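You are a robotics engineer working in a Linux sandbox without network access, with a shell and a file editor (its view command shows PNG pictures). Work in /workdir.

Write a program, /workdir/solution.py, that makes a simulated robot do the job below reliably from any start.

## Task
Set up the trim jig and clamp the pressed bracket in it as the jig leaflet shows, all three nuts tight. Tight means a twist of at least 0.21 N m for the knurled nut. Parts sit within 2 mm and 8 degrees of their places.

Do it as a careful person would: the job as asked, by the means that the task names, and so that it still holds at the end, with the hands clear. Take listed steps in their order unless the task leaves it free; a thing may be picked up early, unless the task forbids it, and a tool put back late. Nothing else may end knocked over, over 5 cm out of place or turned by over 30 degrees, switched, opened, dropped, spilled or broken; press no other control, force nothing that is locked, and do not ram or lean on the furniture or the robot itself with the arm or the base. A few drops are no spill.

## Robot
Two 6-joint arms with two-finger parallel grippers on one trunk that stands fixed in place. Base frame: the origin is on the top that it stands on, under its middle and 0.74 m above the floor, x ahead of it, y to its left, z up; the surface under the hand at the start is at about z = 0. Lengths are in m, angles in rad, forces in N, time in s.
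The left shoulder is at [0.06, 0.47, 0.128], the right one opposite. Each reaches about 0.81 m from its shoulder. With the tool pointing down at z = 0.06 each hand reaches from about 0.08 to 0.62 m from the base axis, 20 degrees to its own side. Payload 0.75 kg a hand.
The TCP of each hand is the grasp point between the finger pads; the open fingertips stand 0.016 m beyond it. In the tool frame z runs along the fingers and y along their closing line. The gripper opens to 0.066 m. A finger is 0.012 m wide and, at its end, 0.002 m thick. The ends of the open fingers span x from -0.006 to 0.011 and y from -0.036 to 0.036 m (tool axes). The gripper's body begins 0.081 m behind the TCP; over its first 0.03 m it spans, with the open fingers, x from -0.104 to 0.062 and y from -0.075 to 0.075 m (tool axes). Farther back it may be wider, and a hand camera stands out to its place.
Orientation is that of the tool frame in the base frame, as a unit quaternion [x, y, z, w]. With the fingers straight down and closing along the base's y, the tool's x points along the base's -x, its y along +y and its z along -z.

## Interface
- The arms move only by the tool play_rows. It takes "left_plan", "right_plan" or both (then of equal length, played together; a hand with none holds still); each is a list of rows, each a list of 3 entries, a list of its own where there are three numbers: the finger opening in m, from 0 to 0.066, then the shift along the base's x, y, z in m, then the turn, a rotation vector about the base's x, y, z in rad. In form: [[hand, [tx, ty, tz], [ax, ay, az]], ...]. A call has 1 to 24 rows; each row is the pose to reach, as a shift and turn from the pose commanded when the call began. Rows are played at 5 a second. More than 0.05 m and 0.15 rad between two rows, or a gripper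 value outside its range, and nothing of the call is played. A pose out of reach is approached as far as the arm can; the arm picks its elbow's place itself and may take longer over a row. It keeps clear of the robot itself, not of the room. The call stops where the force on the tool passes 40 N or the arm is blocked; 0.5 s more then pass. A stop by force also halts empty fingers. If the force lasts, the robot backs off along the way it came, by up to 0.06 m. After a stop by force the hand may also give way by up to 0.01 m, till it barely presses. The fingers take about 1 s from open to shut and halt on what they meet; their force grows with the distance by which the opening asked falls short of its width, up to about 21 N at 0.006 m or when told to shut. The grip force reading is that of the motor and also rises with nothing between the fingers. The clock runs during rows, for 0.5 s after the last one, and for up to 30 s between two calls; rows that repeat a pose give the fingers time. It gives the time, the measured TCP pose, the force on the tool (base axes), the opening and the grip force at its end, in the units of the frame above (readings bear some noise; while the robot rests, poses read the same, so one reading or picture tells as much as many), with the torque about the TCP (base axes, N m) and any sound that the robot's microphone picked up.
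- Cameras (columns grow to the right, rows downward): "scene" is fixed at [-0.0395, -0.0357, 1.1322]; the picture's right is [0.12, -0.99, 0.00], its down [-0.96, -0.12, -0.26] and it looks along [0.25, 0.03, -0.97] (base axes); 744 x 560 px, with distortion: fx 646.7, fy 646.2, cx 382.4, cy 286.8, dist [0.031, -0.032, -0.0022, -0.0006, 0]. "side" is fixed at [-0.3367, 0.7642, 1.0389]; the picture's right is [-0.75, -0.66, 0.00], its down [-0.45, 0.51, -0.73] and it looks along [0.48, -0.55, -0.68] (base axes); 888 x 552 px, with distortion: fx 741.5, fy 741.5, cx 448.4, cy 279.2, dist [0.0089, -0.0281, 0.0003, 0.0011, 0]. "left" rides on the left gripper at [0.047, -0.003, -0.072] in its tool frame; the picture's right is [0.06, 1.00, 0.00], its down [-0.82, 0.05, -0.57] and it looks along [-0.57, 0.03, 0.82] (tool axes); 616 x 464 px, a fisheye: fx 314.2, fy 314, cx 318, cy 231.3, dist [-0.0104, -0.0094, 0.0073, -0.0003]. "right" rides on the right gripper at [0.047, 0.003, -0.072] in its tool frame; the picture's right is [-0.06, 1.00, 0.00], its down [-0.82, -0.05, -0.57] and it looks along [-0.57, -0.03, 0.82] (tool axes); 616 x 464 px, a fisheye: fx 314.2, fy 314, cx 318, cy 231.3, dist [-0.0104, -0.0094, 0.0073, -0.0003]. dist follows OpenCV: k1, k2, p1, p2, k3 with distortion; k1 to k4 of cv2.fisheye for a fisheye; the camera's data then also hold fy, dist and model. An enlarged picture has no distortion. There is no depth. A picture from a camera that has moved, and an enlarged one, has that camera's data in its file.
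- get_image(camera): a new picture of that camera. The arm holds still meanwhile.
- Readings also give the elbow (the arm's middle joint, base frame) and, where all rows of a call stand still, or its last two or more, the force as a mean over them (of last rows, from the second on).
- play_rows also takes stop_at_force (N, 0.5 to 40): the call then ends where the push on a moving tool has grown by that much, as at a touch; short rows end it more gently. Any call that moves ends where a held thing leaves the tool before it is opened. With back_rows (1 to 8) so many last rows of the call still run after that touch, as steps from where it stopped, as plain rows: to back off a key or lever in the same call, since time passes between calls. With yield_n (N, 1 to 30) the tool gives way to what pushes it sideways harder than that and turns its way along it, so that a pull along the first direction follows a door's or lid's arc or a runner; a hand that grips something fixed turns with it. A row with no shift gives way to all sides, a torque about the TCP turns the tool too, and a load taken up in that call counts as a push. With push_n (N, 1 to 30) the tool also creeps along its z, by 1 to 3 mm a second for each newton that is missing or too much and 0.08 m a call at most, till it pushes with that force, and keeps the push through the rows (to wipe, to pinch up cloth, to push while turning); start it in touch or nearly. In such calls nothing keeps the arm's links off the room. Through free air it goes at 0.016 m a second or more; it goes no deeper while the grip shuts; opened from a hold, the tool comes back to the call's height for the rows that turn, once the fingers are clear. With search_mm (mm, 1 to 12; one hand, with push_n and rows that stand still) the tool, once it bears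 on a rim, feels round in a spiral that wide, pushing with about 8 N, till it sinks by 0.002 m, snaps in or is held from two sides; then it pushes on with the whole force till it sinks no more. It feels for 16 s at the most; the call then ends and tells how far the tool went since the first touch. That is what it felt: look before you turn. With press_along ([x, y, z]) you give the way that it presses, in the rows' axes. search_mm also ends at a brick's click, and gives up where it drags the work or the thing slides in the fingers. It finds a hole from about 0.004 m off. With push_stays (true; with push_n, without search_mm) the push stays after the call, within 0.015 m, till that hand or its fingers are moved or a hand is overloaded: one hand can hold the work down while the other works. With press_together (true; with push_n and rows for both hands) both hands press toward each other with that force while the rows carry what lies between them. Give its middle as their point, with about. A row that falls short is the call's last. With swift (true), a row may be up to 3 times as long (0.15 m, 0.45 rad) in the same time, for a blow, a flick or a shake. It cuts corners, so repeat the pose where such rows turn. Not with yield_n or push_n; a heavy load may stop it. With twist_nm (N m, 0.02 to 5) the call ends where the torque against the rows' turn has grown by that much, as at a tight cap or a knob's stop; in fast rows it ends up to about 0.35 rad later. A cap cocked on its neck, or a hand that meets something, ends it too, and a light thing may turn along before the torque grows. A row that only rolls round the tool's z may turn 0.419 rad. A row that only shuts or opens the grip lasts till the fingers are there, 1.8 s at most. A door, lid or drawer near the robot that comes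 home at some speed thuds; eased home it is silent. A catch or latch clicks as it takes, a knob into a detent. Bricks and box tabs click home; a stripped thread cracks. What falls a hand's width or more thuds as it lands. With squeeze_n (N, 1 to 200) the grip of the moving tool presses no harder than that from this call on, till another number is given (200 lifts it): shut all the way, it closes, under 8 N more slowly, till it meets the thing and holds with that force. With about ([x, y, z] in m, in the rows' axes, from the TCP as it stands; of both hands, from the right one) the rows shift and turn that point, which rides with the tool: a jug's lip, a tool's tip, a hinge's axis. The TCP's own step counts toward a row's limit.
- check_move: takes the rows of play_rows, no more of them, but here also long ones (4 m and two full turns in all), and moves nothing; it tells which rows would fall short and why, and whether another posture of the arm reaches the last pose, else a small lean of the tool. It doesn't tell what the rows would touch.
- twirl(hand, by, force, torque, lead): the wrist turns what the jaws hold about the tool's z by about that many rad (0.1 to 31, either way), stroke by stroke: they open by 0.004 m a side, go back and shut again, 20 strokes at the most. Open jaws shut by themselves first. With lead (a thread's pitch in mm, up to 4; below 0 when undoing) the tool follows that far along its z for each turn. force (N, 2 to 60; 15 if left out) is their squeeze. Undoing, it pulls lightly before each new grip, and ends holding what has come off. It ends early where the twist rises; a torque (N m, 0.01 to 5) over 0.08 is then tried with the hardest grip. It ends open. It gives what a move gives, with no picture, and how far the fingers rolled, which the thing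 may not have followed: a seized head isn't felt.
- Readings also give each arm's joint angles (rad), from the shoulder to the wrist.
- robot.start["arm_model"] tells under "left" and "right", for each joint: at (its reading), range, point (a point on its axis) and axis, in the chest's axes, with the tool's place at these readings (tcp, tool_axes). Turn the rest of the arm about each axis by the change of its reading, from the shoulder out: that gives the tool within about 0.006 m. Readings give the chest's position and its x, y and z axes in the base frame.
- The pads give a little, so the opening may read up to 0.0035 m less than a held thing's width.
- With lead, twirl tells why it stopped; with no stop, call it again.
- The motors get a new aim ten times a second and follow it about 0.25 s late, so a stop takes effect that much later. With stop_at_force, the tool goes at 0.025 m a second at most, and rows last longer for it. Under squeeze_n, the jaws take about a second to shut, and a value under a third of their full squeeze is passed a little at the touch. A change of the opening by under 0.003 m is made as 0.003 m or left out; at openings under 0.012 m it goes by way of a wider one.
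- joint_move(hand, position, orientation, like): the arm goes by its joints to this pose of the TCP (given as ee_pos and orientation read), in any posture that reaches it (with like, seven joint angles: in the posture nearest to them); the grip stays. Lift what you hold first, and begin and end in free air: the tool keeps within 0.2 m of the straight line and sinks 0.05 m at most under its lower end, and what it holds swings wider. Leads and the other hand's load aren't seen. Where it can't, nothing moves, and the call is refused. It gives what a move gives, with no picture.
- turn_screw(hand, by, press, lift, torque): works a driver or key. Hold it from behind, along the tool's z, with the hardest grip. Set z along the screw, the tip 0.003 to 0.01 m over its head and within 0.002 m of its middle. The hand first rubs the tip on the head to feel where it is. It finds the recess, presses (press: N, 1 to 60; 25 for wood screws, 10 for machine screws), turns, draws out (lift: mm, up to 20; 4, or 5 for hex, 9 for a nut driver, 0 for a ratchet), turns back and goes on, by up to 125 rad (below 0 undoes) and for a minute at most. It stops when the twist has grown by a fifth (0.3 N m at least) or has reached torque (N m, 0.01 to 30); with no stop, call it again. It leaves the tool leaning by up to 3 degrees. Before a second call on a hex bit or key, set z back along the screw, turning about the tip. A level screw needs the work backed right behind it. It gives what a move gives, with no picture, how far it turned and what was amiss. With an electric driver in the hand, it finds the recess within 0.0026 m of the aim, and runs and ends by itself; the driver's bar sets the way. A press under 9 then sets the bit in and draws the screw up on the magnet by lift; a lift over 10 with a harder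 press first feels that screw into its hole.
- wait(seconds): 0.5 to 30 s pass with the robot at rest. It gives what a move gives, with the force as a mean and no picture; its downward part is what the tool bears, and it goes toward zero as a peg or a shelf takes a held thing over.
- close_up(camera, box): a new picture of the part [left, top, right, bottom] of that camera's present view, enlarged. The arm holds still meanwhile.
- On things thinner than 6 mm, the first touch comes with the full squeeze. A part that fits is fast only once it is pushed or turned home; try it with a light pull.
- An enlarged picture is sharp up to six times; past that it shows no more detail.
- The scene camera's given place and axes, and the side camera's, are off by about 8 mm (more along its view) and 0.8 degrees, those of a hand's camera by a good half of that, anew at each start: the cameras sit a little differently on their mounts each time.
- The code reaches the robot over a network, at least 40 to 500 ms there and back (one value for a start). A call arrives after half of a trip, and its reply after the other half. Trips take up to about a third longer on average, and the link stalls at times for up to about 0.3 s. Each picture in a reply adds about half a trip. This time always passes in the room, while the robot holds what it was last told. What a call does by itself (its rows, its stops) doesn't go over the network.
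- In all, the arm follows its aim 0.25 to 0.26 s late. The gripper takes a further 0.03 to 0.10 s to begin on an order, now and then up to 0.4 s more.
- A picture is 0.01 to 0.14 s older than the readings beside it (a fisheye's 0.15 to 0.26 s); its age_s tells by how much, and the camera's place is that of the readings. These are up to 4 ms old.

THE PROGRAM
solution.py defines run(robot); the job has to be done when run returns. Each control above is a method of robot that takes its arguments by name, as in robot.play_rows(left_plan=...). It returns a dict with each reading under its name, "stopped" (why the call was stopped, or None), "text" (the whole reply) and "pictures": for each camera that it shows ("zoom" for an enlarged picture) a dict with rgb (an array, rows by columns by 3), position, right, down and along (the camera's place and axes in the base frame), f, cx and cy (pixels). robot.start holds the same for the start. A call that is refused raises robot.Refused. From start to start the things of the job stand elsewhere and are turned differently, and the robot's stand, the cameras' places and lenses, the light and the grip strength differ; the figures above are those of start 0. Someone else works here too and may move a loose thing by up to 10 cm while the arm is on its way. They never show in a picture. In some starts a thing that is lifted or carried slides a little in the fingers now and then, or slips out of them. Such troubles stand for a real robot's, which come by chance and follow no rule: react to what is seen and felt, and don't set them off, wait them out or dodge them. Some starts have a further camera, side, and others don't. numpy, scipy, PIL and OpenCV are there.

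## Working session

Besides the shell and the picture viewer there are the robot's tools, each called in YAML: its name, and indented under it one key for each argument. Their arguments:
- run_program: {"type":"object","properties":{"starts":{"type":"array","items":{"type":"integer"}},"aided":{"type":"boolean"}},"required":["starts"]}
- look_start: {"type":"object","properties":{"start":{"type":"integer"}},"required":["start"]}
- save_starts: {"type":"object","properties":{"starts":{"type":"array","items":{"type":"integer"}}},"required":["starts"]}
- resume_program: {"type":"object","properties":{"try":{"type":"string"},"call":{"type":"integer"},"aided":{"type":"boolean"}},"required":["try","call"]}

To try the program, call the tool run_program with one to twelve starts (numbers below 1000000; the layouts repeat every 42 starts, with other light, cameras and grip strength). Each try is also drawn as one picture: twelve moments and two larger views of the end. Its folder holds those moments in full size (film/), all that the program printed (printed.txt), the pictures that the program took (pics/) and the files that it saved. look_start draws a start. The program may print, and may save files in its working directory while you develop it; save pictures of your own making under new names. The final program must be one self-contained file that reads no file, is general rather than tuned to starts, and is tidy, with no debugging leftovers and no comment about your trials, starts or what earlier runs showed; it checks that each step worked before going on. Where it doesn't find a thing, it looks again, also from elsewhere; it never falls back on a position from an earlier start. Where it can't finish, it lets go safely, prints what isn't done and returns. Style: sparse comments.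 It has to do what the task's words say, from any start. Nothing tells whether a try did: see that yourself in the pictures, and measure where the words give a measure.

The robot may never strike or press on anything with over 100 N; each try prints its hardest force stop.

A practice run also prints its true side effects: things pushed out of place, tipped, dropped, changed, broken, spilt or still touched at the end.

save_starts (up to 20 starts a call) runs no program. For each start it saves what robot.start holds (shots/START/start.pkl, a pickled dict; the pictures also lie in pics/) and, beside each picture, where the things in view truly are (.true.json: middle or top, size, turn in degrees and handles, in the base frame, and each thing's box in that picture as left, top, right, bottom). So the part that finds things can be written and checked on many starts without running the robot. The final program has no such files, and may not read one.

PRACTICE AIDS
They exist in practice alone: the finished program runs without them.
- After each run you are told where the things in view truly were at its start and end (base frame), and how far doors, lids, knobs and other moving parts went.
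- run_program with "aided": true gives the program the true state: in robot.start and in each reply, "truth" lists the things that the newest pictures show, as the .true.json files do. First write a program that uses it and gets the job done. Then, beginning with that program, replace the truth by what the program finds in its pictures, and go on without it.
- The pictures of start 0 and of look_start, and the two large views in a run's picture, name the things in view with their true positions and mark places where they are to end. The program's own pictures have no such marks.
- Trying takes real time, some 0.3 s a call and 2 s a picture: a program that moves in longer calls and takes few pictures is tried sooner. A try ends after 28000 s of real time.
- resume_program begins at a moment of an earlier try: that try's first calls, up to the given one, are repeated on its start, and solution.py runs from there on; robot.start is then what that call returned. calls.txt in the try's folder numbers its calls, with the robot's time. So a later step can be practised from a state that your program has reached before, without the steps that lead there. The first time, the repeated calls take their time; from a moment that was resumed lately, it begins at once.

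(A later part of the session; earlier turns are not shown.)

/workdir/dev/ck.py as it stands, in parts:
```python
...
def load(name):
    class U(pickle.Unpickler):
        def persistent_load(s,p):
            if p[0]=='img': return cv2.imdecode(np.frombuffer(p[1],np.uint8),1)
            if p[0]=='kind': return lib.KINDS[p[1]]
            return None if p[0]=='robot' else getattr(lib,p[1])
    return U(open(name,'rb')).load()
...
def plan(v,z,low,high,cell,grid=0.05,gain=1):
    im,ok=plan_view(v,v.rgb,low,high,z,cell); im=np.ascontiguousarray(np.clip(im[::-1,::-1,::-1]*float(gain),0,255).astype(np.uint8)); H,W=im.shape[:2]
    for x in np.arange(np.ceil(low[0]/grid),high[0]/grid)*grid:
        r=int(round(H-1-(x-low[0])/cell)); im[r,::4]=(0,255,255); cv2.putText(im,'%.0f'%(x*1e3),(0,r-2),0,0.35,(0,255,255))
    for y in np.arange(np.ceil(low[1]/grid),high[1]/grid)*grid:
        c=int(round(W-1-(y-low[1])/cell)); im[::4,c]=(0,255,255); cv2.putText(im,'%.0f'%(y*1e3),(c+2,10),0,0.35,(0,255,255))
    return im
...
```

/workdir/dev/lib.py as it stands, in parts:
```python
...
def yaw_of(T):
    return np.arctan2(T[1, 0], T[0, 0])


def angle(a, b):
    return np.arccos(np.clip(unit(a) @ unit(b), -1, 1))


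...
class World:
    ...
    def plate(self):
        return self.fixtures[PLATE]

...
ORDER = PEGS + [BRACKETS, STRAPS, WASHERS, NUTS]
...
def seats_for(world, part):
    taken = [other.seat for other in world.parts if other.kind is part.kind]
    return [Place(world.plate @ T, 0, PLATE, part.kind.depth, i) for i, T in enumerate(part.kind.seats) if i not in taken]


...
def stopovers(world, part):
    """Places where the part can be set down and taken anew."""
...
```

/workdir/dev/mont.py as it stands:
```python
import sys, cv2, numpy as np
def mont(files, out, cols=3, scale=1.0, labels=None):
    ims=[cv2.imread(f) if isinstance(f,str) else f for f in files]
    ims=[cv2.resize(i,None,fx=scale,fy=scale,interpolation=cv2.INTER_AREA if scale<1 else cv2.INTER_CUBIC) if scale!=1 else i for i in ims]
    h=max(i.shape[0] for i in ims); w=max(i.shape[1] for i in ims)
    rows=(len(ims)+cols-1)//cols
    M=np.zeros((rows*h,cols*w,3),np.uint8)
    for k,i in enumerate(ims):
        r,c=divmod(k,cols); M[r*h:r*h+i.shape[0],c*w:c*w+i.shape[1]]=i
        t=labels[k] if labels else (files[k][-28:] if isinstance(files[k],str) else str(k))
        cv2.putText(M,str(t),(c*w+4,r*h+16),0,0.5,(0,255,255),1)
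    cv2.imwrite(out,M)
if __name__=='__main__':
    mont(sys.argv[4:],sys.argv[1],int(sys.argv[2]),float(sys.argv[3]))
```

```bash
cd /workdir; cat src/20_view.py src/25_fit.py src/30_calib.py src/35_colour.py
```

```text
# ---------------------------------------------------------------- pictures

def given_pose(picture):
    return pose(picture['position'], np.column_stack([picture[k] for k in ('right', 'down', 'along')]))


class View:
    """A picture with its camera's pose. For a hand's camera the pose follows the arm's calibration."""

    def __init__(self, picture, arm=None):
        self.rgb, self.arm = picture['rgb'], arm
        self.size = np.array(self.rgb.shape[1::-1])
        self.f = np.array([picture['f'], picture.get('fy', picture['f'])])
        self.centre = np.array([picture['cx'], picture['cy']])
        self.model, self.dist = picture.get('model'), picture.get('dist')
        self.T = given_pose(picture)
        self.cache = {}
        if arm:
            self.reading, self.width = arm.plain_ik(self.T @ inv(arm.nominal_mount))[0], arm.width
            self.update()

    def update(self):
        self.tool = self.arm.fk(self.reading + self.arm.offsets)
        self.T = self.tool @ self.arm.mount

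    @property
    def eye(self):
        return self.T[:3, 3]

    def project(self, P, T=None):
        T = self.T if T is None else T
        C = (np.asarray(P) - T[:3, 3]) @ T[:3, :3]
        if self.model == 'fisheye':
            r = np.maximum(np.hypot(C[..., 0], C[..., 1]), 1e-9)
            a = np.minimum(np.arctan2(r, C[..., 2]), 1.5)
            k, s = self.dist, a * a
            xy = C[..., :2] * (a * (1 + s * (k[0] + s * (k[1] + s * (k[2] + s * k[3])))) / r)[..., None]
        else:
            xy = C[..., :2] / np.maximum(C[..., 2:], 1e-4)
            if self.model:
                k1, k2, p1, p2, k3 = self.dist
                x, y, s = xy[..., 0], xy[..., 1], np.minimum((xy ** 2).sum(-1), 1.2)
                g = 1 + s * (k1 + s * (k2 + s * k3))
                xy = np.stack([x * g + 2 * p1 * x * y + p2 * (s + 2 * x * x),
                               y * g + 2 * p2 * x * y + p1 * (s + 2 * y * y)], -1)
        return xy * self.f + self.centre

    def rays(self, uv):
        uv = np.asarray(uv, float).reshape(-1, 1, 2)
        K = np.array([[self.f[0], 0, self.centre[0]], [0, self.f[1], self.centre[1]], [0, 0, 1]])
        undistort = cv2.fisheye.undistortPoints if self.model == 'fisheye' else cv2.undistortPoints
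        xy = undistort(uv, K, np.array(self.dist, float) if self.model else None).reshape(-1, 2)
        return unit(np.c_[xy, np.ones(len(xy))]) @ self.T[:3, :3].T

    def inside(self, uv, margin=2):
        ok = ((uv >= margin) & (uv <= self.size - 1 - margin)).all(-1)
        if self.model == 'fisheye':
            ok &= np.linalg.norm((uv - self.centre) / self.f, axis=-1) < 1.02
        return ok

    def scale(self, p):
        """Pixels per metre at point p."""
        return self.f[0] / np.linalg.norm(p - self.eye)

    def grey(self):
        return cv2.GaussianBlur(self.rgb.astype(np.float32).mean(2), (0, 0), 0.6)

    def smooth(self):
        if 'smooth' not in self.cache:
            self.cache['smooth'] = np.log(cv2.GaussianBlur(self.rgb.astype(np.float32), (0, 0), 0.8) + 25)
        return self.cache['smooth']

    def grain(self):
        """The usual step between near pixels where there is no edge."""
        if 'grain' not in self.cache:
            image = self.smooth()[::3]
            steps = np.linalg.norm(image[:, 2:] - image[:, :-2], axis=2)
            self.cache['grain'] = max(float(np.median(steps[steps > 0])), 0.006)
        return self.cache['grain']


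def sample(image, uv):
    """Bilinear samples of an image at pixel places of shape (n, m, 2)."""
    uv = np.asarray(uv, np.float32)
    return cv2.remap(image, uv[..., 0], uv[..., 1], cv2.INTER_LINEAR, borderMode=cv2.BORDER_REPLICATE)


def disc(n):
    return cv2.getStructuringElement(cv2.MORPH_ELLIPSE, (int(n) | 1, int(n) | 1))


def plan_view(view, image, low, high, z, cell):
    """The image as seen from above on the level z; rows run along x, columns along y."""
    xs, ys = (np.arange(a, b, cell) for a, b in zip(low, high))
    P = np.stack(np.broadcast_arrays(xs[:, None], ys[None], z), -1)
    uv = view.project(P)
    return sample(image, uv), view.inside(uv)


def best_match(score, points, low, cell, yaws):
    """The place and yaw at which the given plane points collect the highest mean score."""
    pad = int(np.linalg.norm(points[:, :2], axis=1).max() / cell) + 2
    padded = np.pad(score, pad)
    best = (-np.inf, None)
    for yaw in yaws:
        total = np.zeros_like(score)
        for i, j in np.round(points @ spin(2, yaw)[:2].T / cell).astype(int) + pad:
            total += padded[i:i + score.shape[0], j:j + score.shape[1]]
        at = np.unravel_index(total.argmax(), total.shape)
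        if total[at] / len(points) > best[0]:
            best = total[at] / len(points), flat(*(np.array(low) + np.array(at) * cell), yaw)
    return best
# ---------------------------------------------------------------- fitting shapes to pictures

FINGER = np.array([(-85, -30, 33, 6, 28), (-45, -25, 29, 6, 28), (-20, -16, 18, 2.5, 17),
                   (0, -6, 13, 0, 7.5), (16, 0, 9.5, 0, 2.2)]) * MM


def in_fingers(P, width, margin):
    """Whether points in the tool frame lie in a finger. FINGER rows: z, x from, x to, inner and outer face."""
    x0, x1, y0, y1 = (np.interp(P[..., 2], FINGER[:, 0], column) for column in FINGER.T[1:])
    y = np.abs(P[..., 1]) - width / 2
    return ((P[..., 0] > x0 - margin) & (P[..., 0] < x1 + margin) & (y > y0 - margin / 3) & (y < y1 + margin)
            & (P[..., 2] < FINGER[-1, 0] + margin))


def visible(view, P, things):
    """Whether the view sees the points past its own fingers and past the things (shape, pose)."""
    way = unit(view.eye - P)
    seen = view.inside(view.project(P), 4)
    if view.arm:
        out = np.minimum(np.arange(0.02, 0.125, 0.003), np.linalg.norm(view.eye - P, axis=1)[:, None])
        seen &= ~in_fingers(apply(inv(view.tool), view.eye - out[..., None] * way[:, None]), view.width, 1.5 * MM).any(1)
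    steps = np.r_[0.7, 1.4, 2.2, 3.2, 4.5, np.arange(6, 30, 2.0), np.arange(30, 110, 4.0)] * MM
    for shape, T in things:
        d = apply(T, shape.middle) - P
        near = seen & (np.linalg.norm(np.cross(d, way), axis=1) < shape.radius) & ((d * way).sum(1) > -shape.radius)
        if near.any():
            rays = P[near, None] + steps[:, None] * way[near, None]
            seen[near] = shape.distance(apply(inv(T), rays), 0.0).min(1) > -0.12 * MM
    return seen


class Probes:
    """Short lines across a shape's edges in one view, with the edge strength found along each."""

    def __init__(self, view, shape, T, reach, others=()):
        edges = shape.edges(apply(inv(T), view.eye))
        world = moved(T, edges)
        along = view.project(world[:, :3] + 0.5 * MM * world[:, 3:]) - view.project(world[:, :3])
        self.scale = view.f[0] / np.linalg.norm(world[:, :3] - view.eye, axis=1)
        keep = np.linalg.norm(along, axis=1) > 0.12 * MM * self.scale
        keep[keep] = visible(view, world[keep, :3], [(shape, T), *others])
        self.view, self.points, self.scale = view, edges[keep, :3], self.scale[keep]
        self.count = len(self.points)
        if not self.count:
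            return
        along = unit(along[keep])
        self.uv, self.normal = view.project(world[keep, :3]), along[:, ::-1] * (1, -1)
        n = int(np.clip(reach * np.median(self.scale), 4, 60))
        self.offsets = np.arange(-n, n + 1.0)
        lines = self.uv[:, None] + np.arange(-n - 1, n + 2)[:, None] * self.normal[:, None]
        length = np.clip(0.3 * MM * self.scale, 0.7, 3)[:, None, None]
        colour = sum(sample(view.smooth(), lines + k * length * along[:, None]) for k in (-1, 0, 1)) / 3
        step = np.linalg.norm(colour[:, 2:] - colour[:, :-2], axis=2) * view.inside(lines[:, 1:-1])
        ridge = np.maximum(step - grey_opening(step, (1, 9)) - view.grain(), 0)
        crest = step / np.maximum(grey_dilation(step, (1, 5)), 1e-6)
        self.strength = ridge / (ridge + 3 * view.grain()) * crest ** 4

    def across(self, T):
        return ((self.view.project(apply(T, self.points)) - self.uv) * self.normal).sum(1)

    def pull(self, T, blur):
        """Where the edges lie near the present ones, how sure that is, and the blur in pixels."""
        sigma = np.maximum(blur * self.scale, 0.8)
        gap = self.offsets - self.across(T)[:, None]
        chance = self.strength * np.exp(-0.5 * (gap / sigma[:, None]) ** 2)
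        total = chance.sum(1)
        return (chance * gap).sum(1) / np.maximum(total, 1e-9), total / (total + 0.5), sigma

    def support(self, T):
        gap = np.abs(self.offsets - self.across(T)[:, None])
        return (self.strength * (gap < np.maximum(0.25 * MM * self.scale, 1.0)[:, None])).max(1)


def fit(shape, T, views, doubt, others=(), axes=np.eye(3), blur=None):
    """Refines a pose to the edges in the views, and tells the share of edges that it then finds.

    doubt holds the spread of the given pose: shifts along the axes and turns about them."""
    doubt = np.array(doubt, float)
    middle = apply(T, shape.middle)
    blur = blur or max(doubt[:3].max(), 0.5 * MM)

    def posed(x):
        return pose(middle + axes @ x[:3], turn(axes @ x[3:])) @ pose(-middle) @ T

    x = np.zeros(6)
    for last in (False, False, False, True):
        probes = [p for p in (Probes(view, shape, posed(x), 2.5 * blur, others) for view in views) if p.count]
        if not probes:
            return T, 0.0
        slopes = [np.stack([p.across(posed(x + d)) for d in np.eye(6) * 1e-5], 1) / 1e-5 for p in probes]
        for _ in range(4):
            H, g = np.diag(doubt ** -2.0), -x / doubt ** 2
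            for p, J in zip(probes, slopes):
                gap, sure, sigma = p.pull(posed(x), blur)
                weight = sure / sigma ** 2 / 4
                H, g = H + J.T @ (J * weight[:, None]), g + J.T @ (gap * weight)
            x = x + 1.3 * np.linalg.solve(H, g)
            blur = 0.15 * MM if last else max(blur * 0.8, 0.15 * MM)
    return posed(x), np.concatenate([p.support(posed(x)) for p in probes]).mean()


def support(shape, T, views, others=()):
    probes = [p for p in (Probes(view, shape, T, MM, others) for view in views) if p.count]
    return np.concatenate([p.support(T) for p in probes]).mean() if probes else 0.0
# ---------------------------------------------------------------- calibration

def hole_map(view, low, high, z, cell=1.5 * MM):
    """How much each place on the level z looks like the middle of a dark hole."""
    grey, seen = plan_view(view, np.log(view.grey() + 4), low, high, z, cell)
    core = cv2.GaussianBlur(grey, (0, 0), 2.5 * MM / cell)
    ring = disc(26 * MM / cell).astype(np.float32)
    ring[cv2.distanceTransform(np.pad(ring, 1).astype(np.uint8), cv2.DIST_L2, 3)[1:-1, 1:-1] > 1.5] = 0
    darkest = cv2.erode(cv2.GaussianBlur(grey, (0, 0), 1.0), ring.astype(np.uint8))
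    return cv2.GaussianBlur(np.clip(darkest - core, 0, 0.4) * seen / 0.4, (0, 0), 1.5 * MM / cell)


def find_plate(view):
    low, high, cell = (0.05, -0.55), (0.65, 0.4), 2 * MM
    return best_match(hole_map(view, low, high, PLATE_TOP, cell).astype(np.float32), PLATE_HOLES, low, cell,
                      np.radians(np.arange(-30, 30.1, 1.5)))


def dark_spots(view, size):
    """Middles of the dark, round spots of about the given size in pixels."""
    grey = view.grey()
    around = cv2.morphologyEx(grey, cv2.MORPH_CLOSE, disc(2 * size))
    n, labels, stats, middles = cv2.connectedComponentsWithStats((grey < 0.68 * around).astype(np.uint8))
    spots = []
    for i in np.flatnonzero((stats[:, 4] > max(12, 0.08 * size ** 2)) & (stats[:, 4] < 2 * size ** 2)):
        x, y, w, h, area = stats[i]
        spread = np.linalg.eigvalsh(np.cov(np.nonzero(labels[y:y + h, x:x + w] == i)))
        if area > 0.95 * 4 * np.pi * np.sqrt(max(spread.prod(), 0)) and spread[1] < 4 * spread[0]:
            spots.append(middles[i])
    spots = np.reshape(spots, (-1, 2))
    return spots[view.inside(spots, size * 0.7)]


def match_holes(view, holes, doubt):
    """Pairs holes with dark spots in a view whose direction is off by up to doubt (rad)."""
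    spots = dark_spots(view, min(14 * MM * view.f[0] / abs(view.eye[2] - PLATE_TOP), 60))
    best = (0, np.zeros(0, int), np.zeros((0, 2)))
    if len(spots) < 5:
        return best[1:]
    seen, known = view.rays(spots), unit(holes - view.eye)
    spacing = 0.048 * view.scale(holes.mean(0))
    tried = []
    for j, i in zip(*np.nonzero(seen @ known.T > np.cos(doubt))):
        w = np.cross(seen[j], known[i]) @ view.T[:3, :3]
        if any(np.linalg.norm(w - old) < 0.015 for old in tried):
            continue
        tried.append(w)
        x = np.r_[0, 0, 0, w]
        for reach in (0.25 * spacing, 0.15 * spacing, 0.08 * spacing, 2.0, 1.0):
            uv = view.project(holes, view.T @ twist(x))
            gaps = np.linalg.norm(uv[:, None] - spots, axis=2)
            found = np.flatnonzero(gaps.min(1) < reach)
            if len(found) < 5:
                break
            paired = spots[gaps.argmin(1)[found]]
            J = np.stack([(view.project(holes[found], view.T @ twist(x + d)) - uv[found]).ravel() / 1e-5
                          for d in np.eye(6) * 1e-5], 1)
            x = x + np.linalg.solve(J.T @ J + np.diag([300] * 3 + [10] * 3), J.T @ (paired - uv[found]).ravel())
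        else:
            score = len(found) - np.linalg.norm(x[:3]) / 0.02 - np.linalg.norm(x[3:]) / 0.08
            if score > best[0]:
                best = score, found, paired
    return best[1:]


class Calibration:
    """Fits joint offsets, camera mounts, the arms' feet and the plate's place to the holes that the hands see."""

    def __init__(self, arms, plate):
        self.arms, self.plate, self.sightings = arms, plate, []
        self.prior = np.r_[plate[:2, 3], yaw_of(plate), np.zeros(17 * len(arms))]
        one_arm = [0.025, 0.006, 0.007, 0.06, 0.025, 0.06] + [0.005] * 3 + [0.006] * 3 + [0.004, 0.004, 0.002, 0.007, 0.007]
        self.spread = np.r_[0.015, 0.015, 0.02, one_arm * len(arms)]
        self.x = self.prior.copy()

    def use(self, x):
        self.plate = flat(*x[:3])
        for arm, values in zip(self.arms, x[3:].reshape(-1, 17)):
            arm.offsets, arm.mount_error = values[:6].copy(), values[6:12].copy()
            foot = pose(arm.base * (1, 1, 0))
            arm.stand = foot @ twist(np.r_[values[12:], 0]) @ inv(foot)
        for view, _, _ in self.sightings:
            view.update()

    def misses(self):
        return [view.project(apply(self.plate, holes)) - spots for view, holes, spots in self.sightings]

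    def add(self, view, doubt):
        found, spots = match_holes(view, apply(self.plate, PLATE_HOLES), doubt)
        if len(found) < 7:
            return False
        self.sightings.append((view, PLATE_HOLES[found], spots))
        before = self.x
        self.fit()
        if max(np.median(np.linalg.norm(m, axis=1)) for m in self.misses()) > 1.5:
            self.sightings.pop()
            self.x = before
            self.use(before)
            view.update()
            return False
        return True

    def fit(self):
        def residuals(x):
            self.use(x)
            misses = np.concatenate(self.misses()).ravel() / 0.5
            return np.r_[misses / (1 + misses ** 2 / 4) ** 0.25, (x - self.prior) / self.spread]

        self.x = least_squares(residuals, self.x, x_scale=self.spread, max_nfev=15, ftol=1e-4).x
        self.use(self.x)
# ---------------------------------------------------------------- colours

def ramp(x, low, high):
    return np.clip((x - low) / (high - low), 0, 1)


def tones(view):
    """Brightness, redness and blueness of each pixel, as logarithms."""
    L = np.log(cv2.GaussianBlur(view.rgb.astype(np.float32), (0, 0), 0.8) + 8)
    return np.dstack([L.mean(2), L[..., 0] - L[..., 1], L[..., 2] - L[..., 1]])


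def free_pixels(view):
    """1 where the picture shows neither the hand's own fingers nor the lens's rim."""
    if 'free' not in view.cache:
        uv = np.stack(np.meshgrid(*(np.arange(3, n, 6.0) for n in view.size)), -1)
        free = visible(view, view.eye + 0.2 * view.rays(uv), []).reshape(uv.shape[:2]).astype(np.uint8)
        view.cache['free'] = cv2.resize(cv2.erode(free, disc(3)), tuple(view.size.tolist())).astype(np.float32)
    return view.cache['free']


def learn_tints(arm, views, plate):
    """Notes how the grey plate and the wooden table look to this hand's camera."""
    grid = np.stack(np.meshgrid(np.linspace(-1, 1, 12), np.linspace(-1, 1, 12), 1.0), -1).reshape(-1, 3)
    on_plate = apply(plate, grid * (0.1, 0.13, PLATE_TOP))
    on_table = grid * (0.25, 0.14, 0) + (0.36, 0.42 * arm.side, 0)
    arm.tints = []
    for P in (on_plate, on_table):
        seen = [sample(tones(v), v.project(P[ok])[None])[0] for v in views if (ok := visible(v, P, [])).any()]
        arm.tints.append(np.vstack(seen))
    grey, wood = arm.tints
    arm.tints = np.median(grey, 0), np.median(wood[wood[:, 2] < np.percentile(wood[:, 2], 40)], 0)


def colour_map(view, colour):
    """How much each pixel has this colour, from -1 to 1; 0 where it cannot be told."""
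    if colour not in view.cache:
        grey, wood = view.arm.tints
        light, red, blue = np.moveaxis(tones(view) - grey * np.float32((0, 1, 1)), -1, 0)
        wooden = blue / (wood - grey)[2]
        reddish, bluish = ramp(red + 0.4 * blue, 0.22, 0.42), ramp(blue - red, 0.08, 0.28)
        if colour == 'red':
            chance = reddish
        elif colour == 'blue':
            chance = bluish
        elif colour == 'brass':
            chance = np.maximum(ramp(wooden, 1.15, 1.5) * (1 - reddish), ramp(wood[0] - light, -0.35, -0.5) / 2)
        elif colour == 'wood':
            chance = ramp(wooden, 0.35, 0.6) * ramp(wooden, 1.5, 1.2) * (1 - reddish)
        elif colour == 'grey':
            chance = ramp(wooden, 0.6, 0.35) * (1 - reddish) * (1 - bluish)
        else:
            size = int(min(0.04 * view.f[0] / view.eye[2], 400))
            around = cv2.morphologyEx(np.ascontiguousarray(light), cv2.MORPH_CLOSE, np.ones((size, size), np.uint8))
            chance = ramp(around - light - 0.55 * np.maximum(wooden, 0), 0.15, 0.42) * (1 - reddish) * (1 - bluish)
        view.cache[colour] = ((2 * chance - 1) * free_pixels(view)).astype(np.float32)
    return view.cache[colour]
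```

```bash
cd /workdir; cat src/45_find.py; cat dev/devlog.py dev/x4.py dev/ck.py dev/m19.py dev/build.py
```

```text
# ---------------------------------------------------------------- finding things

TABLE_LOW, TABLE_HIGH = np.array([-0.04, -0.86]), np.array([0.68, 0.54])
PATCH_CELL = 1.5 * MM


def level_grid(low, high, z, cell):
    xs, ys = (np.arange(a, b, cell) for a, b in zip(low, high))
    return np.stack(np.broadcast_arrays(xs[:, None], ys[None], z), -1)


def pooled(views, P, values):
    """The mean over the views of values(view, pixels) at a grid of points; near, steep views count most."""
    total, weights = 0, np.full(P.shape[:2], 0.05, np.float32)
    for view in views:
        d = P - view.eye
        distance = np.linalg.norm(d, axis=2)
        near = distance < 0.5
        if not near.any():
            continue
        uv = view.project(P).astype(np.float32)
        weight = (sample(free_pixels(view), uv) > 0.99) * view.inside(uv) * ramp(distance, 0.5, 0.3) * d[..., 2] ** 2 / distance ** 2
        weight = weight.astype(np.float32)
        total, weights = total + values(view, uv) * weight[..., None], weights + weight
    return total / weights[..., None], weights


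def peaks(score, floor, apart):
    """Index pairs of the local maxima above a floor, best first."""
    found = np.argwhere((score >= grey_dilation(score, (apart, apart))) & (score > floor))
    return found[np.argsort(-score[tuple(found.T)])]


def coloured_spots(views, world, colours, low, high):
    """For each colour, the places at which most views see it."""
    cell, levels = 4 * MM, np.array([11, 19, 27, 35, 43, 55]) * MM
    stacks = {view: np.dstack([cv2.GaussianBlur(colour_map(view, c), (0, 0), 1.5) for c in colours]) for view in views}
    votes = []
    for z in levels:
        P = level_grid(low, high, z, cell)
        vote, weight = pooled(views, P, lambda view, uv: np.atleast_3d(sample(stacks[view], uv)))
        vote[(world.gaps(P) < 6 * MM) | (weight < 0.5)] = -1
        votes.append(np.atleast_3d(cv2.GaussianBlur(vote, (0, 0), 1.0)))
    votes = np.array(votes)
    return {colour: [np.r_[low + cell * ij, levels[votes[:, ij[0], ij[1], k].argmax()]]
                     for ij in peaks(votes[..., k].max(0), -0.25, 5)[:12]] for k, colour in enumerate(colours)}


def nearest_views(views, p, count, things=()):
    """The views that see the place best."""
    around = p + np.vstack([np.eye(3), -np.eye(3)[:2]]) * 0.012
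    worth = [np.sqrt(view.scale(p)) * visible(view, around, things).mean() ** 2
             if view.inside(view.project(p), 8) and np.linalg.norm(p - view.eye) < 0.5 else 0 for view in views]
    return [views[i] for i in np.argsort(worth)[::-1][:count] if worth[i] > 0.3 * max(worth)]


@cache
def silhouette(kind, degrees):
    """The kind's silhouette when its axis leans by that much from the line of sight, toward the columns."""
    half = int(kind.shape.radius * 1.2 / PATCH_CELL) + 1
    uv = ((kind.body - kind.centre) @ spin(1, np.radians(degrees)).T)[:, :2] / PATCH_CELL + half
    fine = np.zeros((3 * (2 * half + 1),) * 2, np.uint8)
    fine[tuple(np.round(uv[:, ::-1] * 3 + 1).astype(int).T)] = 1
    fine = cv2.morphologyEx(fine, cv2.MORPH_CLOSE, disc(5))
    return cv2.resize(fine.astype(np.float32), (2 * half + 1,) * 2, interpolation=cv2.INTER_AREA)


def directions():
    rings = [(0, 1), (15, 6), (30, 12), (45, 18), (60, 20), (75, 24), (90, 24), (108, 20), (126, 16), (145, 10), (180, 1)]
    return np.array([spin(2, 2 * np.pi * k / n) @ spin(1, np.radians(tilt)) @ Z for tilt, n in rings for k in range(n)])


def silhouette_poses(kind, p, views, things):
    """For each direction of a round part's axis, its best pose near p and the share of its colour found there."""
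    size, slack = silhouette(kind, 0).shape[0], 12
    line = (np.arange(size + 2 * slack) - size // 2 - slack) * PATCH_CELL
    shifts = np.stack(np.meshgrid(*[np.arange(-5, 6) * 2 * MM] * 3), -1).reshape(-1, 3)
    axes = directions()
    scores, areas = np.zeros((len(axes), len(shifts))), np.zeros(len(axes))
    for view in views:
        R = frame_along(p - view.eye)
        P = p + line[None, :, None] * R[:, 0] + line[:, None, None] * R[:, 1]
        before = P[::3, ::3] - R[:, 2] * 0.008
        seen = (visible(view, before.reshape(-1, 3), things) | (before[..., 2].ravel() < 0)).reshape(before.shape[:2])
        seen = cv2.resize(seen.astype(np.float32), P.shape[:2])
        patch = sample(colour_map(view, kind.colour), view.project(P))
        patch = np.where(patch > 0, patch, patch * (0.3 + 0.7 * seen)) * view.inside(view.project(P))
        places = (shifts @ R[:, :2] / PATCH_CELL + slack)[None]
        for i, (x, y, z) in enumerate(axes @ R):
            upright = silhouette(kind, int(np.round(np.degrees(np.arccos(np.clip(z, -1, 1))) / 6) * 6))
            turned = cv2.warpAffine(upright, cv2.getRotationMatrix2D((size // 2,) * 2, -np.degrees(np.arctan2(y, x)), 1),
                                    (size, size))
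            scores[i] += sample(cv2.matchTemplate(patch.astype(np.float32), turned, cv2.TM_CCORR), places)[0]
            areas[i] += upright.sum()
    R = np.array([frame_along(axis) for axis in axes])
    return pose(p + shifts[scores.argmax(1)] - R @ kind.centre, R), scores.max(1) / len(views), scores.max(1) / areas


def edge_field(views, low, high, z, cell):
    """Strength and direction (as a doubled angle) of the edges that the views agree on at the level z."""
    def doubled(view, uv):
        image = sample(view.smooth(), uv)
        gx, gy = (cv2.Sobel(image, cv2.CV_32F, *order, scale=0.25) for order in ((0, 1), (1, 0)))
        power = (gx * gx + gy * gy).sum(2) + 0.01
        return np.dstack([(gy * gy - gx * gx).sum(2) / power, -2 * (gx * gy).sum(2) / power])

    return cv2.GaussianBlur(pooled(views, level_grid(low, high, z, cell), doubled)[0].astype(np.float32), (0, 0), 0.8)


def level_poses(shape, views, low, high, z, yaws, count, cell=2 * MM):
    """The likeliest poses of a shape that lies level on the height z, by the edges that show from above."""
    edges = shape.edges(Z)
    edges = edges[(np.abs(edges[:, 5]) < 0.1) & (edges[:, 2] > 2 * MM)]
    edges = edges[shape.distance(edges[:, None, :3] + np.arange(1, 30, 2)[:, None] * MM * Z).min(1) > -0.2 * MM]
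    groups = np.round(edges[:, 2] / (8 * MM))
    layers = [edges[groups == g] for g in np.unique(groups)]
    fields = [edge_field(views, low, high, z + layer[:, 2].mean(), cell) for layer in layers]
    half = int(np.linalg.norm(edges[:, :2], axis=1).max() / cell) + 2
    scores = np.zeros((len(yaws),) + fields[0].shape[:2], np.float32)
    for score, yaw in zip(scores, yaws):
        for layer, field in zip(layers, fields):
            x, y, _, dx, dy, _ = moved(flat(0, 0, yaw), layer).T
            for k, part in enumerate((dx * dx - dy * dy, 2 * dx * dy)):
                kernel = np.zeros((2 * half + 1,) * 2, np.float32)
                np.add.at(kernel, (np.round(x / cell).astype(int) + half, np.round(y / cell).astype(int) + half), part)
                score += cv2.filter2D(field[..., k], -1, kernel / len(edges), borderType=cv2.BORDER_CONSTANT)
    return [flat(*(low + cell * ij), yaws[scores[:, ij[0], ij[1]].argmax()], z)
            for ij in peaks(scores.max(0), 0.05, 7)[:count]]


def best_fit(shape, guesses, views, doubt, things=()):
    """The best of the fits from several guesses, and its support."""
    fits = [fit(shape, T, nearest_views(views, apply(T, shape.middle), 6), doubt, things) for T in guesses]
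    return max(fits, key=lambda f: f[1], default=(None, 0.0))


def levelled(kind, T, world, *without):
    """The pose with the part exactly upright or lying on its support, if it nearly is."""
    tilt = np.degrees(angle(T[:3, 2], Z))
    lying = kind.round and kind is not WASHERS and abs(tilt - 90) < 7
    if not (lying or tilt < 9 or tilt > 171):
        return T
    R = frame_along(T[:3, 2] * ((1, 1, 0) if lying else Z), T[:3, 0])
    level = pose(apply(T, kind.centre) - R @ kind.centre, R)
    P = apply(level, kind.skin)
    rises = np.arange(-5, 5, 0.25) * MM
    gaps = world.gaps(P + rises[:, None, None] * Z, *without)
    beside = gaps[-1] < 2 * MM
    free = gaps[:, ~beside].min(1, initial=1) > 0
    return shifted(level, (rises[free.argmax()] - 0.1 * MM) * Z) if free[-1] and not free[0] else T


def recognise(kinds, p, views, world, *without):
    """Which of the round kinds lies at p and how: (merit, kind, pose). A merit over 1 is a sure find."""
    things = world.things(*without)
    views = nearest_views(views, p, 7, things)
    if len(views) < 2:
        return 0.0, None, None
    trials = {kind: silhouette_poses(kind, p, views, things) for kind in kinds}
    most = max(evidence.max() for _, evidence, _ in trials.values())
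    found = [(0.0, None, None)]
    for kind, (poses, evidence, share) in trials.items():
        gap = np.array([world.gaps(apply(T, kind.skin), *without).min() for T in poses])
        promise = evidence / max(most, 1e-9) - 20 * np.maximum(np.abs(gap) - 3 * MM, 0)
        promise[0] += 0.1
        chosen = []
        for i in np.argsort(-promise):
            if promise[i] < max(promise.max() - 0.15, 0.6) or share[i] < 0.15 or len(chosen) == 5:
                break
            if any(angle(poses[i, :3, 2], poses[j, :3, 2]) < 0.6 for j in chosen):
                continue
            chosen.append(i)
            lean = 0.03 if i == 0 else 0.2
            T, found_edges = fit(kind.shape, poses[i], views[:5], [2 * MM] * 3 + [lean] * 3, things)
            T = levelled(kind, T, world, *without)
            astray = max(abs(world.gaps(apply(T, kind.skin), *without).min()) - 1.5 * MM, 0)
            found.append((found_edges + 0.5 * evidence[i] / most + 0.3 * min(share[i], 0.7) - 40 * astray
                          + 0.04 * (T[2, 2] > 0.9999), kind, T))
            if i == 0 and found[-1][0] > 1.25:
                break
    return max(found, key=lambda f: f[0])


def find_round_parts(kinds, views, world, low=TABLE_LOW, high=TABLE_HIGH):
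    """Pegs and nuts that the world does not know yet, as (merit, kind, pose), best first."""
    colours = sorted({kind.colour for kind in kinds})
    found = []
    for colour, spots in coloured_spots(views, world, colours, low, high).items():
        alike = [kind for kind in ORDER if kind.colour == colour]
        for p in spots:
            if not any(kind.shape.distance(apply(inv(T), p[None]))[0] < 4 * MM for merit, kind, T in found if merit > 1):
                found += [f for f in [recognise(alike, p, views, world)] if f[1]]
    return sorted(found, key=lambda f: -f[0])


def find_fixtures(views, world):
    """Adds the rack, the leaflet, the tray with its parts and the bracket, and notes where the table ends."""
    plate, sliding = world.plate, [2 * MM, 2 * MM, 1e-4, 1e-4, 1e-4, 0.02]
    x, y = plate[:2, 3]
    low, high = np.array([0.08, TABLE_LOW[1]]), np.array([TABLE_HIGH[0], y - 0.1])
    yaws = yaw_of(plate) + np.radians(np.arange(-30, 31, 3))
    world.fixtures[LEAFLET] = plate @ at(180, 0)
    for shape, corners in ((RACK, ((x - 0.2, y + 0.13), (x + 0.2, y + 0.45))), (FULL_TRAY, (low, high))):
        T, found_edges = best_fit(shape, level_poses(shape, views, *np.array(corners), 0, yaws, 2), views, sliding)
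        if found_edges > 0.3:
            world.fixtures[TRAY if shape is FULL_TRAY else shape] = T
    if TRAY in world.fixtures:
        world.parts += [Part(STRAPS if shape is STRAP else WASHERS, world.fixtures[TRAY] @ T) for shape, T in TRAY_PLACES]
    P = level_grid((0.25, -1.0), (0.55, y - 0.3), 0.0, 5 * MM)
    wood, weight = pooled(views, P, lambda view, uv: sample(colour_map(view, 'wood'), uv)[..., None])
    table = ((wood[..., 0] > 0.3) & (weight > 0.2)).mean(0) > 0.3
    world.right_wall = min(P[0, np.convolve(table, np.ones(3), 'same').argmax() - 1, 1], -0.58)


def find_bracket(views, world, low, high, *without):
    guesses = level_poses(BRACKET, views, low, high, 0, np.radians(np.arange(0, 180, 2.5)), 2)
    T, found_edges = best_fit(BRACKET, guesses, views, [2 * MM, 2 * MM, 1e-4, 1e-4, 1e-4, 0.02], world.things(*without))
    return (0.0, None) if T is None else (found_edges, right_way_round(T, views))


def right_way_round(T, views):
    """Of the bracket's two half turns, the one at which its pin holes are seen."""
    near = [view for view in views if view.scale(T[:3, 3]) > 700]
    return max((T, T @ flat(0, 0, np.pi)), key=lambda S: support(PIN_HOLES, S, near))
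import pickle, time
class Spy:
    def __init__(s,robot): s._r=robot; s.start=robot.start; s.Refused=robot.Refused; s.n=0; s.truth=robot.start.get('truth')
    def __getattr__(s,k):
        f=getattr(s._r,k)
        def g(**a):
            r=f(**a); s.n+=1
            if r.get('truth'): s.truth=r['truth']
            if 'clock' in r: s.clock=r['clock']
            return r
        return g
def dump_views(views,name,**extra):
    out=[]
    for v in views:
        d={k:x for k,x in v.__dict__.items() if k not in('arm','cache','rgb')}
        d['png']=cv2.imencode('.png',v.rgb)[1]; d['hand']=v.arm.name if v.arm else None; out.append(d)
    pickle.dump(dict(views=out,**extra),open(name,'wb'))
np.set_printoptions(precision=2,suppress=True,linewidth=170)
class _P(pickle.Pickler):
    def persistent_id(s,o):
        if isinstance(o,Spy): return ('robot',)
        if isinstance(o,type) and globals().get(o.__name__) is o and o.__module__==Spy.__module__: return ('cls',o.__name__)
        if isinstance(o,np.ndarray) and o.dtype==np.uint8 and o.ndim==3 and o.size>200000:
            return ('img',cv2.imencode('.png',o)[1].tobytes())
        if type(o).__name__=="Kind" : return ("kind",o.name)
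        if isinstance(o,Shape): return ("cls",[k for k,x in globals().items() if x is o][0])
        return None
def save_state(name,o):
    with open(name,'wb') as f: _P(f,4).dump(o)
def load_state(name,robot):
    class U(pickle.Unpickler):
        def persistent_load(s,p):
            if p[0]=='img': return cv2.imdecode(np.frombuffer(p[1],np.uint8),1)
            if p[0]=='kind': return KINDS[p[1]]
            return robot if p[0]=='robot' else globals()[p[1]]
    return U(open(name,'rb')).load()
KINDS={k.name:k for k in ORDER}
def run(robot):
    robot=Spy(robot); t=time.process_time()
    c=Cell(robot); views=c.calibrate()
    for a in c.arms: c.travel(a,c.home(a))
    sc=View(robot.get_image(camera='scene')['pictures']['scene'])
    print('n',len(views),len(c.calibration.sightings),'calls',robot.n,'cpu',time.process_time()-t,np.array([np.median(np.linalg.norm(m,axis=1)) for m in c.calibration.misses()]).max(),c.world.plate[:2,3]*1e3,np.degrees(yaw_of(c.world.plate)))
    for v in views: v.cache={}
    save_state('ck.pkl',(c,views,sc,robot.truth))
from lib import *
import lib, pickle
np.set_printoptions(precision=2,suppress=True,linewidth=170)
def load(name):
    class U(pickle.Unpickler):
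        def persistent_load(s,p):
            if p[0]=='img': return cv2.imdecode(np.frombuffer(p[1],np.uint8),1)
            if p[0]=='kind': return lib.KINDS[p[1]]
            return None if p[0]=='robot' else getattr(lib,p[1])
    return U(open(name,'rb')).load()
def bgr(v): return np.ascontiguousarray(v.rgb[:,:,::-1])
def plan(v,z,low,high,cell,grid=0.05,gain=1):
    im,ok=plan_view(v,v.rgb,low,high,z,cell); im=np.ascontiguousarray(np.clip(im[::-1,::-1,::-1]*float(gain),0,255).astype(np.uint8)); H,W=im.shape[:2]
    for x in np.arange(np.ceil(low[0]/grid),high[0]/grid)*grid:
        r=int(round(H-1-(x-low[0])/cell)); im[r,::4]=(0,255,255); cv2.putText(im,'%.0f'%(x*1e3),(0,r-2),0,0.35,(0,255,255))
    for y in np.arange(np.ceil(low[1]/grid),high[1]/grid)*grid:
        c=int(round(W-1-(y-low[1])/cell)); im[::4,c]=(0,255,255); cv2.putText(im,'%.0f'%(y*1e3),(c+2,10),0,0.35,(0,255,255))
    return im
import json,glob
def from_pic(f,arm,width=0.066):
    d=json.load(open(f[:-4]+'.json')); d['rgb']=np.ascontiguousarray(cv2.imread(f)[:,:,::-1])
    if arm: arm.width=width
    return View(d,arm)
def draw(v,items,others=(),k=1.0,crop=None,im=None):
    im=bgr(v) if im is None else im
    if k!=1: im=cv2.resize(im,None,fx=k,fy=k,interpolation=cv2.INTER_CUBIC)
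    for shape,T in items:
        p=Probes(v,shape,T,0.001,others)
        if not p.count: continue
        for uv,n,s in zip(p.uv,p.normal,p.support(T)):
            c=((uv+0.5)*k-0.5)*16; t=n[::-1]*(1,-1)*24
            cv2.line(im,tuple((c-t).astype(int)),tuple((c+t).astype(int)),(0,255,0) if s>0.3 else (255,0,255),1,cv2.LINE_AA,4)
    if crop is not None:
        u=(v.project(crop[0])*k).astype(int); h=crop[1]; im=np.pad(im,((h,h),(h,h),(0,0))); u=np.clip(u,0,np.array(im.shape[1::-1])-2*h); im=im[u[1]:u[1]+2*h,u[0]:u[0]+2*h].copy()
    return im
from mont import mont
def frame_plan(v,T,z,low,high,cell,grid=10):
    xs,ys=(np.arange(a,b,cell) for a,b in zip(low,high))
    P=np.stack(np.broadcast_arrays(xs[None],ys[::-1,None],z),-1)*1e-3
    im=np.ascontiguousarray(sample(v.rgb,v.project(apply(T,P)))[:,:,::-1]); H,W=im.shape[:2]
    for x in np.arange(np.ceil(low[0]/grid),high[0]/grid)*grid:
        c=min(int(round((x-low[0])/cell)),W-1); im[::4,c]=(0,255,255); cv2.putText(im,'%.0f'%x,(c+2,H-3),0,0.35,(0,255,255))
    for y in np.arange(np.ceil(low[1]/grid),high[1]/grid)*grid:
        r=max(H-1-int(round((y-low[1])/cell)),0); im[r,::4]=(0,255,255); cv2.putText(im,'%.0f'%y,(2,r-2),0,0.35,(0,255,255))
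    return im
from ck import *
from m8 import cks
from up1 import save
import time,sys
sel=[int(x) for x in sys.argv[1:]]
for s,f in cks():
    if s not in sel: continue
    c,views,sc,tr=load(f); W=c.world
    for a in c.arms: learn_tints(a,[v for v in views if v.arm is a],c.world.plate)
    find_fixtures(views,W); e,B=find_bracket(views,W,np.array([0.08,-0.86]),np.array([0.68,-0.25])); W.parts.append(Part(BRACKETS,B))
    F=find_round_parts(PEGS+[NUTS],views,W)
    for k in PEGS+[NUTS]: W.parts+=[Part(k,T) for m,kk,T in F if kk is k][:len(k.seats)]
    print(s,np.degrees(yaw_of(B)).round(),[round(support(PIN_HOLES,S,[v for v in views if v.scale(B[:3,3])>700]),2) for S in(B,B@flat(0,0,np.pi))],[round(m,2) for m,k,T in F if k is RESTS],flush=True)
    save(f'../data/w{s}.pkl',(c.arms,W))
import sys,glob,os
os.chdir('/workdir')
parts=sorted(glob.glob('src/*.py'))
src='\n\n'.join(open(f).read().rstrip('\n')+'\n' for f in parts)
open('dev/lib.py','w').write(src+open('dev/kinds.py').read())
for f in sys.argv[1:]: src+='\n\n'+open(f).read()
open('solution.py','w').write(src)
compile(src,'solution.py','exec'); print(len(src.splitlines()),'lines')
```

```bash
cd /workdir; cat dev/up1.py dev/m8.py dev/kinds.py | head -40; cat > dev/m20.py <<'E'
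from ck import *
import time,sys
def desc(s):
    T=s.tool; R=T[:3,:3]
    return '%s(%.0f,%.0f,%.0f t%.0f o%.0f)'%(s.arm.name[0],*(T[:3,3]*1e3),np.degrees(np.arccos(-R[2,2])),s.opening*1e3)
for s in map(int,sys.argv[1:]):
    arms,W=load(f'../data/w{s}.pkl'); print('== start',s,W.plate[:2,3]*1e3,np.degrees(yaw_of(W.plate)).round())
    t0=time.process_time()
    for kind in ORDER:
        for _ in kind.seats:
            t=time.process_time()
            todo=[p for p in W.parts if p.kind is kind and p.seat is None]
            res=[(plan(W,arms,p,seats_for(W,p)),p) for p in todo]
            res=[r for r in res if r[0][1]]
            if not res: res=[(plan(W,arms,p,seats_for(W,p),stopovers(W,p)),p) for p in todo]
            res=[r for r in res if r[0][1]]
            if not res:
                print(kind.name,'NO PLAN',[(p.middle*1e3).round() for p in todo]); p=todo[0]; g=seats_for(W,p)[0]; p.T,p.seat=g.T,g.seat; continue
            (cost,steps),p=min(res,key=lambda r:r[0][0])
            print('%-12s tilt%4.0f cost %.2f %.1fs'%(kind.name,np.degrees(angle(p.T[:3,2],Z)),cost,time.process_time()-t),' ; '.join(desc(a)+'>'+desc(b) for a,b in steps))
            p.T,p.seat=steps[-1][1].place.T,steps[-1][1].place.seat
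    print('cpu',time.process_time()-t0)
E
python3 dev/build.py; cd dev; timeout 500 python3 m20.py 1
```

```text
from ck import *
from m8 import cks
import lib,os
def save(name,o):
    class P(pickle.Pickler):
        def persistent_id(s,o):
            if isinstance(o,type) and getattr(lib,o.__name__,None) is o and o.__module__=='lib': return ('cls',o.__name__)
            if isinstance(o,np.ndarray) and o.dtype==np.uint8 and o.ndim==3 and o.size>200000: return ('img',cv2.imencode('.png',o)[1].tobytes())
            if isinstance(o,Shape): return ('cls',[k for k,x in vars(lib).items() if x is o][0])
            if type(o).__name__=='Kind': return ('kind',o.name)
    with open(name,'wb') as f: P(f,4).dump(o)
if __name__=='__main__':
  os.makedirs('../data',exist_ok=True)
  for s,f in cks():
    c,views,sc,tr=load(f); old=c.calibration
    for a in c.arms: a.stand=np.eye(4)
    cal=Calibration(c.arms,flat(*old.prior[:3])); cal.sightings=old.sightings
    cal.x=np.r_[old.x[:15],np.zeros(5),old.x[15:],np.zeros(5)]; cal.fit(); cal.fit(); c.calibration=cal; c.world.fixtures[PLATE]=cal.plate
    for v in views: v.update()
    print(s,np.sqrt(np.mean(np.concatenate(cal.misses())**2)).round(2),np.degrees(cal.x[2]).round(2),cal.x[15:20]*1e3,cal.x[32:]*1e3)
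    save(f'../data/s{s}.pkl',(c,views,sc,tr))
from ck import *
import sys,glob
def cks():
    for s in sorted(int(f.split('/s')[-1][:-4]) for f in glob.glob('../data/s*.pkl')): yield s,f'../data/s{s}.pkl'
if __name__=='__main__':
  ims=[]
  for s,f in cks():
    c,views,sc,tr=load(f)
    if s==0: print(tr[2] if isinstance(tr,list) else tr)
    import truth; tr=truth.things(s)
    im=np.full((420,420,3),255,np.uint8)
    col={'black':(0,0,0),'brass':(0,180,220),'red':(0,0,255),'blue':(255,0,0),'pressed':(120,200,120),'clamp':(200,0,200),'thick':(200,200,0)}
    for v in views:
        if v.arm.name!='left' and 0: continue
        L=np.log(cv2.GaussianBlur(v.rgb.astype(np.float32),(0,0),0.8)+8)
        def dot(px,colr,r=1): cv2.circle(im,(int(210+(px[0]-px[1])*150),int(150-(px[2]-px[1])*150)),r,colr,-1)
        P=np.c_[np.random.uniform(0.1,0.6,30),np.random.uniform(0.42,0.55,30),np.zeros(30)]
        for u in v.project(P[visible(v,P,c.world.things())]): dot(L[int(u[1]),int(u[0])],(100,140,170),0)
        for t in tr:
1543 lines
== start 1 [334.21 -50.93] 0.0Traceback (most recent call last):
  File "/workdir/dev/m20.py", line 13, in <module>
    res=[(plan(W,arms,p,seats_for(W,p)),p) for p in todo]
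          ~~~~^^^^^^^^^^^^^^^^^^^^^^^^^
TypeError: plan() missing 1 required positional argument: 'cell'
```

```bash
cd /workdir/dev; sed -i 's/^def plan(v,z/def planimg(v,z/' ck.py; timeout 500 python3 m20.py 1
```

```text
== start 1 [334.21 -50.93] 0.0Traceback (most recent call last):
  File "/workdir/dev/m20.py", line 13, in <module>
    res=[(plan(W,arms,p,seats_for(W,p)),p) for p in todo]
          ~~~~^^^^^^^^^^^^^^^^^^^^^^^^^
  File "/workdir/dev/lib.py", line 1413, in plan
    holds = [held[1]] * bool(held) + kind.holds
             ~~~~^^^
TypeError: 'NoneType' object is not subscriptable
```

```bash
cd /workdir; sed -i 's/holds = \[held\[1\]\] \* bool(held) + kind.holds/holds = ([held[1]] if held else []) + kind.holds/' src/50_plan.py; python3 dev/build.py; cd dev; timeout 550 python3 m20.py 1
```

```text
1543 lines
== start 1 [334.21 -50.93] 0.0
rest button  tilt   0 cost 1.12 0.4s l(83,244,35 t0 o37)>l(306,46,41 t0 o37)
rest button  tilt   0 cost 1.21 0.3s l(358,402,33 t15 o37)>l(360,-47,39 t15 o37)
rest button  tilt   0 cost 1.53 0.3s l(496,323,30 t40 o37)>l(305,-137,36 t40 o37)
locating pin tilt   0 cost 1.13 0.5s l(88,19,35 t0 o37)>l(370,47,41 t0 o37)
locating pin tilt   0 cost 1.52 0.1s l(180,369,35 t40 o37)>l(365,-144,41 t40 o37)
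heel post    tilt   0 cost 1.08 0.2s l(226,301,36 t0 o37)>l(234,45,42 t0 o37)
heel post    tilt   0 cost 1.26 0.2s l(180,196,33 t28 o37)>l(232,-141,39 t28 o37)
heel post    tilt   0 cost 1.26 0.1s l(233,397,33 t28 o37)>l(422,-49,39 t28 o37)
guide post   tilt   0 cost 1.00 0.1s l(424,339,45 t0 o36)>l(338,77,51 t0 o36)
guide post   tilt   0 cost 1.29 0.0s r(473,83,46 t40 o36)>r(334,-181,52 t40 o36)
bracket      tilt   0 cost 1.00 0.0s r(410,-511,25 t0 o52)>r(334,-47,63 t0 o52)
strap        tilt   0 cost 1.00 0.0s r(423,-277,33 t0 o39)>r(408,-51,58 t0 o39)
strap        tilt   0 cost 1.00 0.0s r(415,-322,33 t0 o39)>r(261,45,58 t0 o39)
strap        tilt   0 cost 1.01 0.0s r(408,-368,33 t0 o39)>r(261,-147,58 t0 o39)
washer       tilt   0 cost 1.03 0.1s r(345,-266,28 t0 o39)>r(266,-147,64 t0 o39)
washer       tilt   0 cost 1.03 0.1s r(346,-310,28 t0 o39)>r(394,-51,64 t0 o39)
washer       tilt   0 cost 1.03 0.0s r(339,-356,28 t0 o39)>r(266,45,64 t0 o39)
nut          tilt   0 cost 1.46 0.1s r(187,-92,18 t0 o43)>r(398,-51,73 t0 o43)
nut          tilt   0 cost 1.50 0.0s r(180,-262,18 t0 o43)>r(270,-147,73 t0 o43)
nut          tilt  52 cost 3.04 0.8s r(464,-172,28 t12 o43)>r(151,-75,17 t40 o43) ; l(160,-70,18 t0 o43)>l(270,45,73 t0 o43)
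cpu 3.324378309
```

```bash
cd /workdir/dev; timeout 560 python3 m20.py 0 2 3 5 8 19 20 24 31 37 | awk '/==|NO PLAN|;|cpu/ || $0 ~ /cost (1\.[7-9]|[2-9])/' | cut -c1-230
```

```text
== start 0 [337.51 -44.88] 1.0
rest button  tilt  90 cost 1.86 1.0s r(165,-163,16 t40 o37)>r(311,-142,41 t50 o37)
locating pin tilt  90 cost 1.86 1.5s r(169,-75,21 t50 o37)>r(376,-149,36 t40 o37)
heel post    tilt  90 cost 1.92 1.6s r(168,-9,22 t40 o37)>r(233,-136,35 t50 o37)
nut          tilt  53 cost 4.06 2.1s r(326,-220,20 t39 o35)>r(160,91,23 t15 o43) ; l(160,90,18 t0 o43)>l(273,51,73 t0 o43)
nut          tilt  90 cost 4.35 0.8s r(251,-353,19 t42 o43)>r(125,-181,22 t50 o43) ; r(130,-180,18 t0 o43)>r(274,-141,73 t0 o43)
cpu 15.154761766
== start 2 [340.54 -49.83] 0.0
rest button  tilt  90 cost 1.87 1.2s r(167,-123,16 t40 o37)>r(367,-50,41 t50 o37)
cpu 7.553064707000001
== start 3 [336.74 -54.63] -1.0
guide post   tilt  90 cost 1.77 1.8s l(374,336,16 t40 o36)>l(343,76,54 t50 o36)
guide post   tilt  90 cost 3.33 4.5s r(407,93,39 t40 o36)>r(269,145,36 t50 o36) ; r(278,144,50 t28 o36)>r(341,-181,49 t28 o36)
nut          tilt  90 cost 3.57 1.0s r(223,-304,20 t40 o43)>r(156,86,22 t50 o43) ; l(160,90,18 t0 o43)>l(274,42,73 t0 o43)
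cpu 10.810943086999998
== start 5 [333.65 -50.24] 0.0
rest button  tilt  90 cost 4.06 6.6s l(489,38,19 t20 o37)>l(510,257,19 t20 o37) ; l(510,275,16 t40 o37)>l(303,-141,41 t50 o37)
cpu 8.723987238
== start 8 [333.02 -58.48] -1.0
locating pin tilt  67 cost 3.74 11.8s l(473,85,23 t23 o37)>l(131,-79,22 t0 o37) ; r(120,-90,16 t40 o37)>r(367,-159,41 t50 o37)
cpu 15.486920605999998
== start 19 [331.65 -97.43] 0.0
locating pin tilt  90 cost 1.85 0.7s l(424,295,16 t40 o37)>l(367,2,41 t50 o37)
cpu 4.901910248
== start 20 [335.77 -50.12] -0.0
nut          tilt  52 cost 3.31 1.1s r(357,-220,25 t2 o43)>r(156,86,22 t50 o43) ; l(160,90,18 t0 o43)>l(272,46,73 t0 o43)
cpu 3.814577338999996
== start 24 [ 339.2  -146.81] 0.0
rest button  tilt  62 cost 5.50 4.7s r(531,-98,53 t34 o47)>r(134,-186,20 t0 o47) ; r(115,-190,16 t40 o37)>r(312,-244,41 t50 o37)
bracket NO PLAN [array([ 306., -649.,   15.])]
cpu 7.988827978000003
== start 31 [331.71 -51.21] 0.0
guide post   tilt  90 cost 1.92 1.6s l(496,194,21 t50 o36)>l(341,80,61 t40 o36)
guide post   tilt  90 cost 2.89 1.1s r(283,92,35 t31 o28)>r(339,-183,41 t62 o36)
nut          tilt  53 cost 3.02 1.0s r(196,7,26 t38 o43)>r(167,-72,21 t15 o43) ; l(160,-70,18 t0 o43)>l(267,44,73 t0 o43)
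cpu 5.982124217999996
== start 37 [ 340.55 -148.49] 0.0
heel post    tilt   0 cost 1.96 0.1s l(558,110,36 t50 o37)>l(243,-240,42 t50 o37)
cpu 3.117032598999998
```

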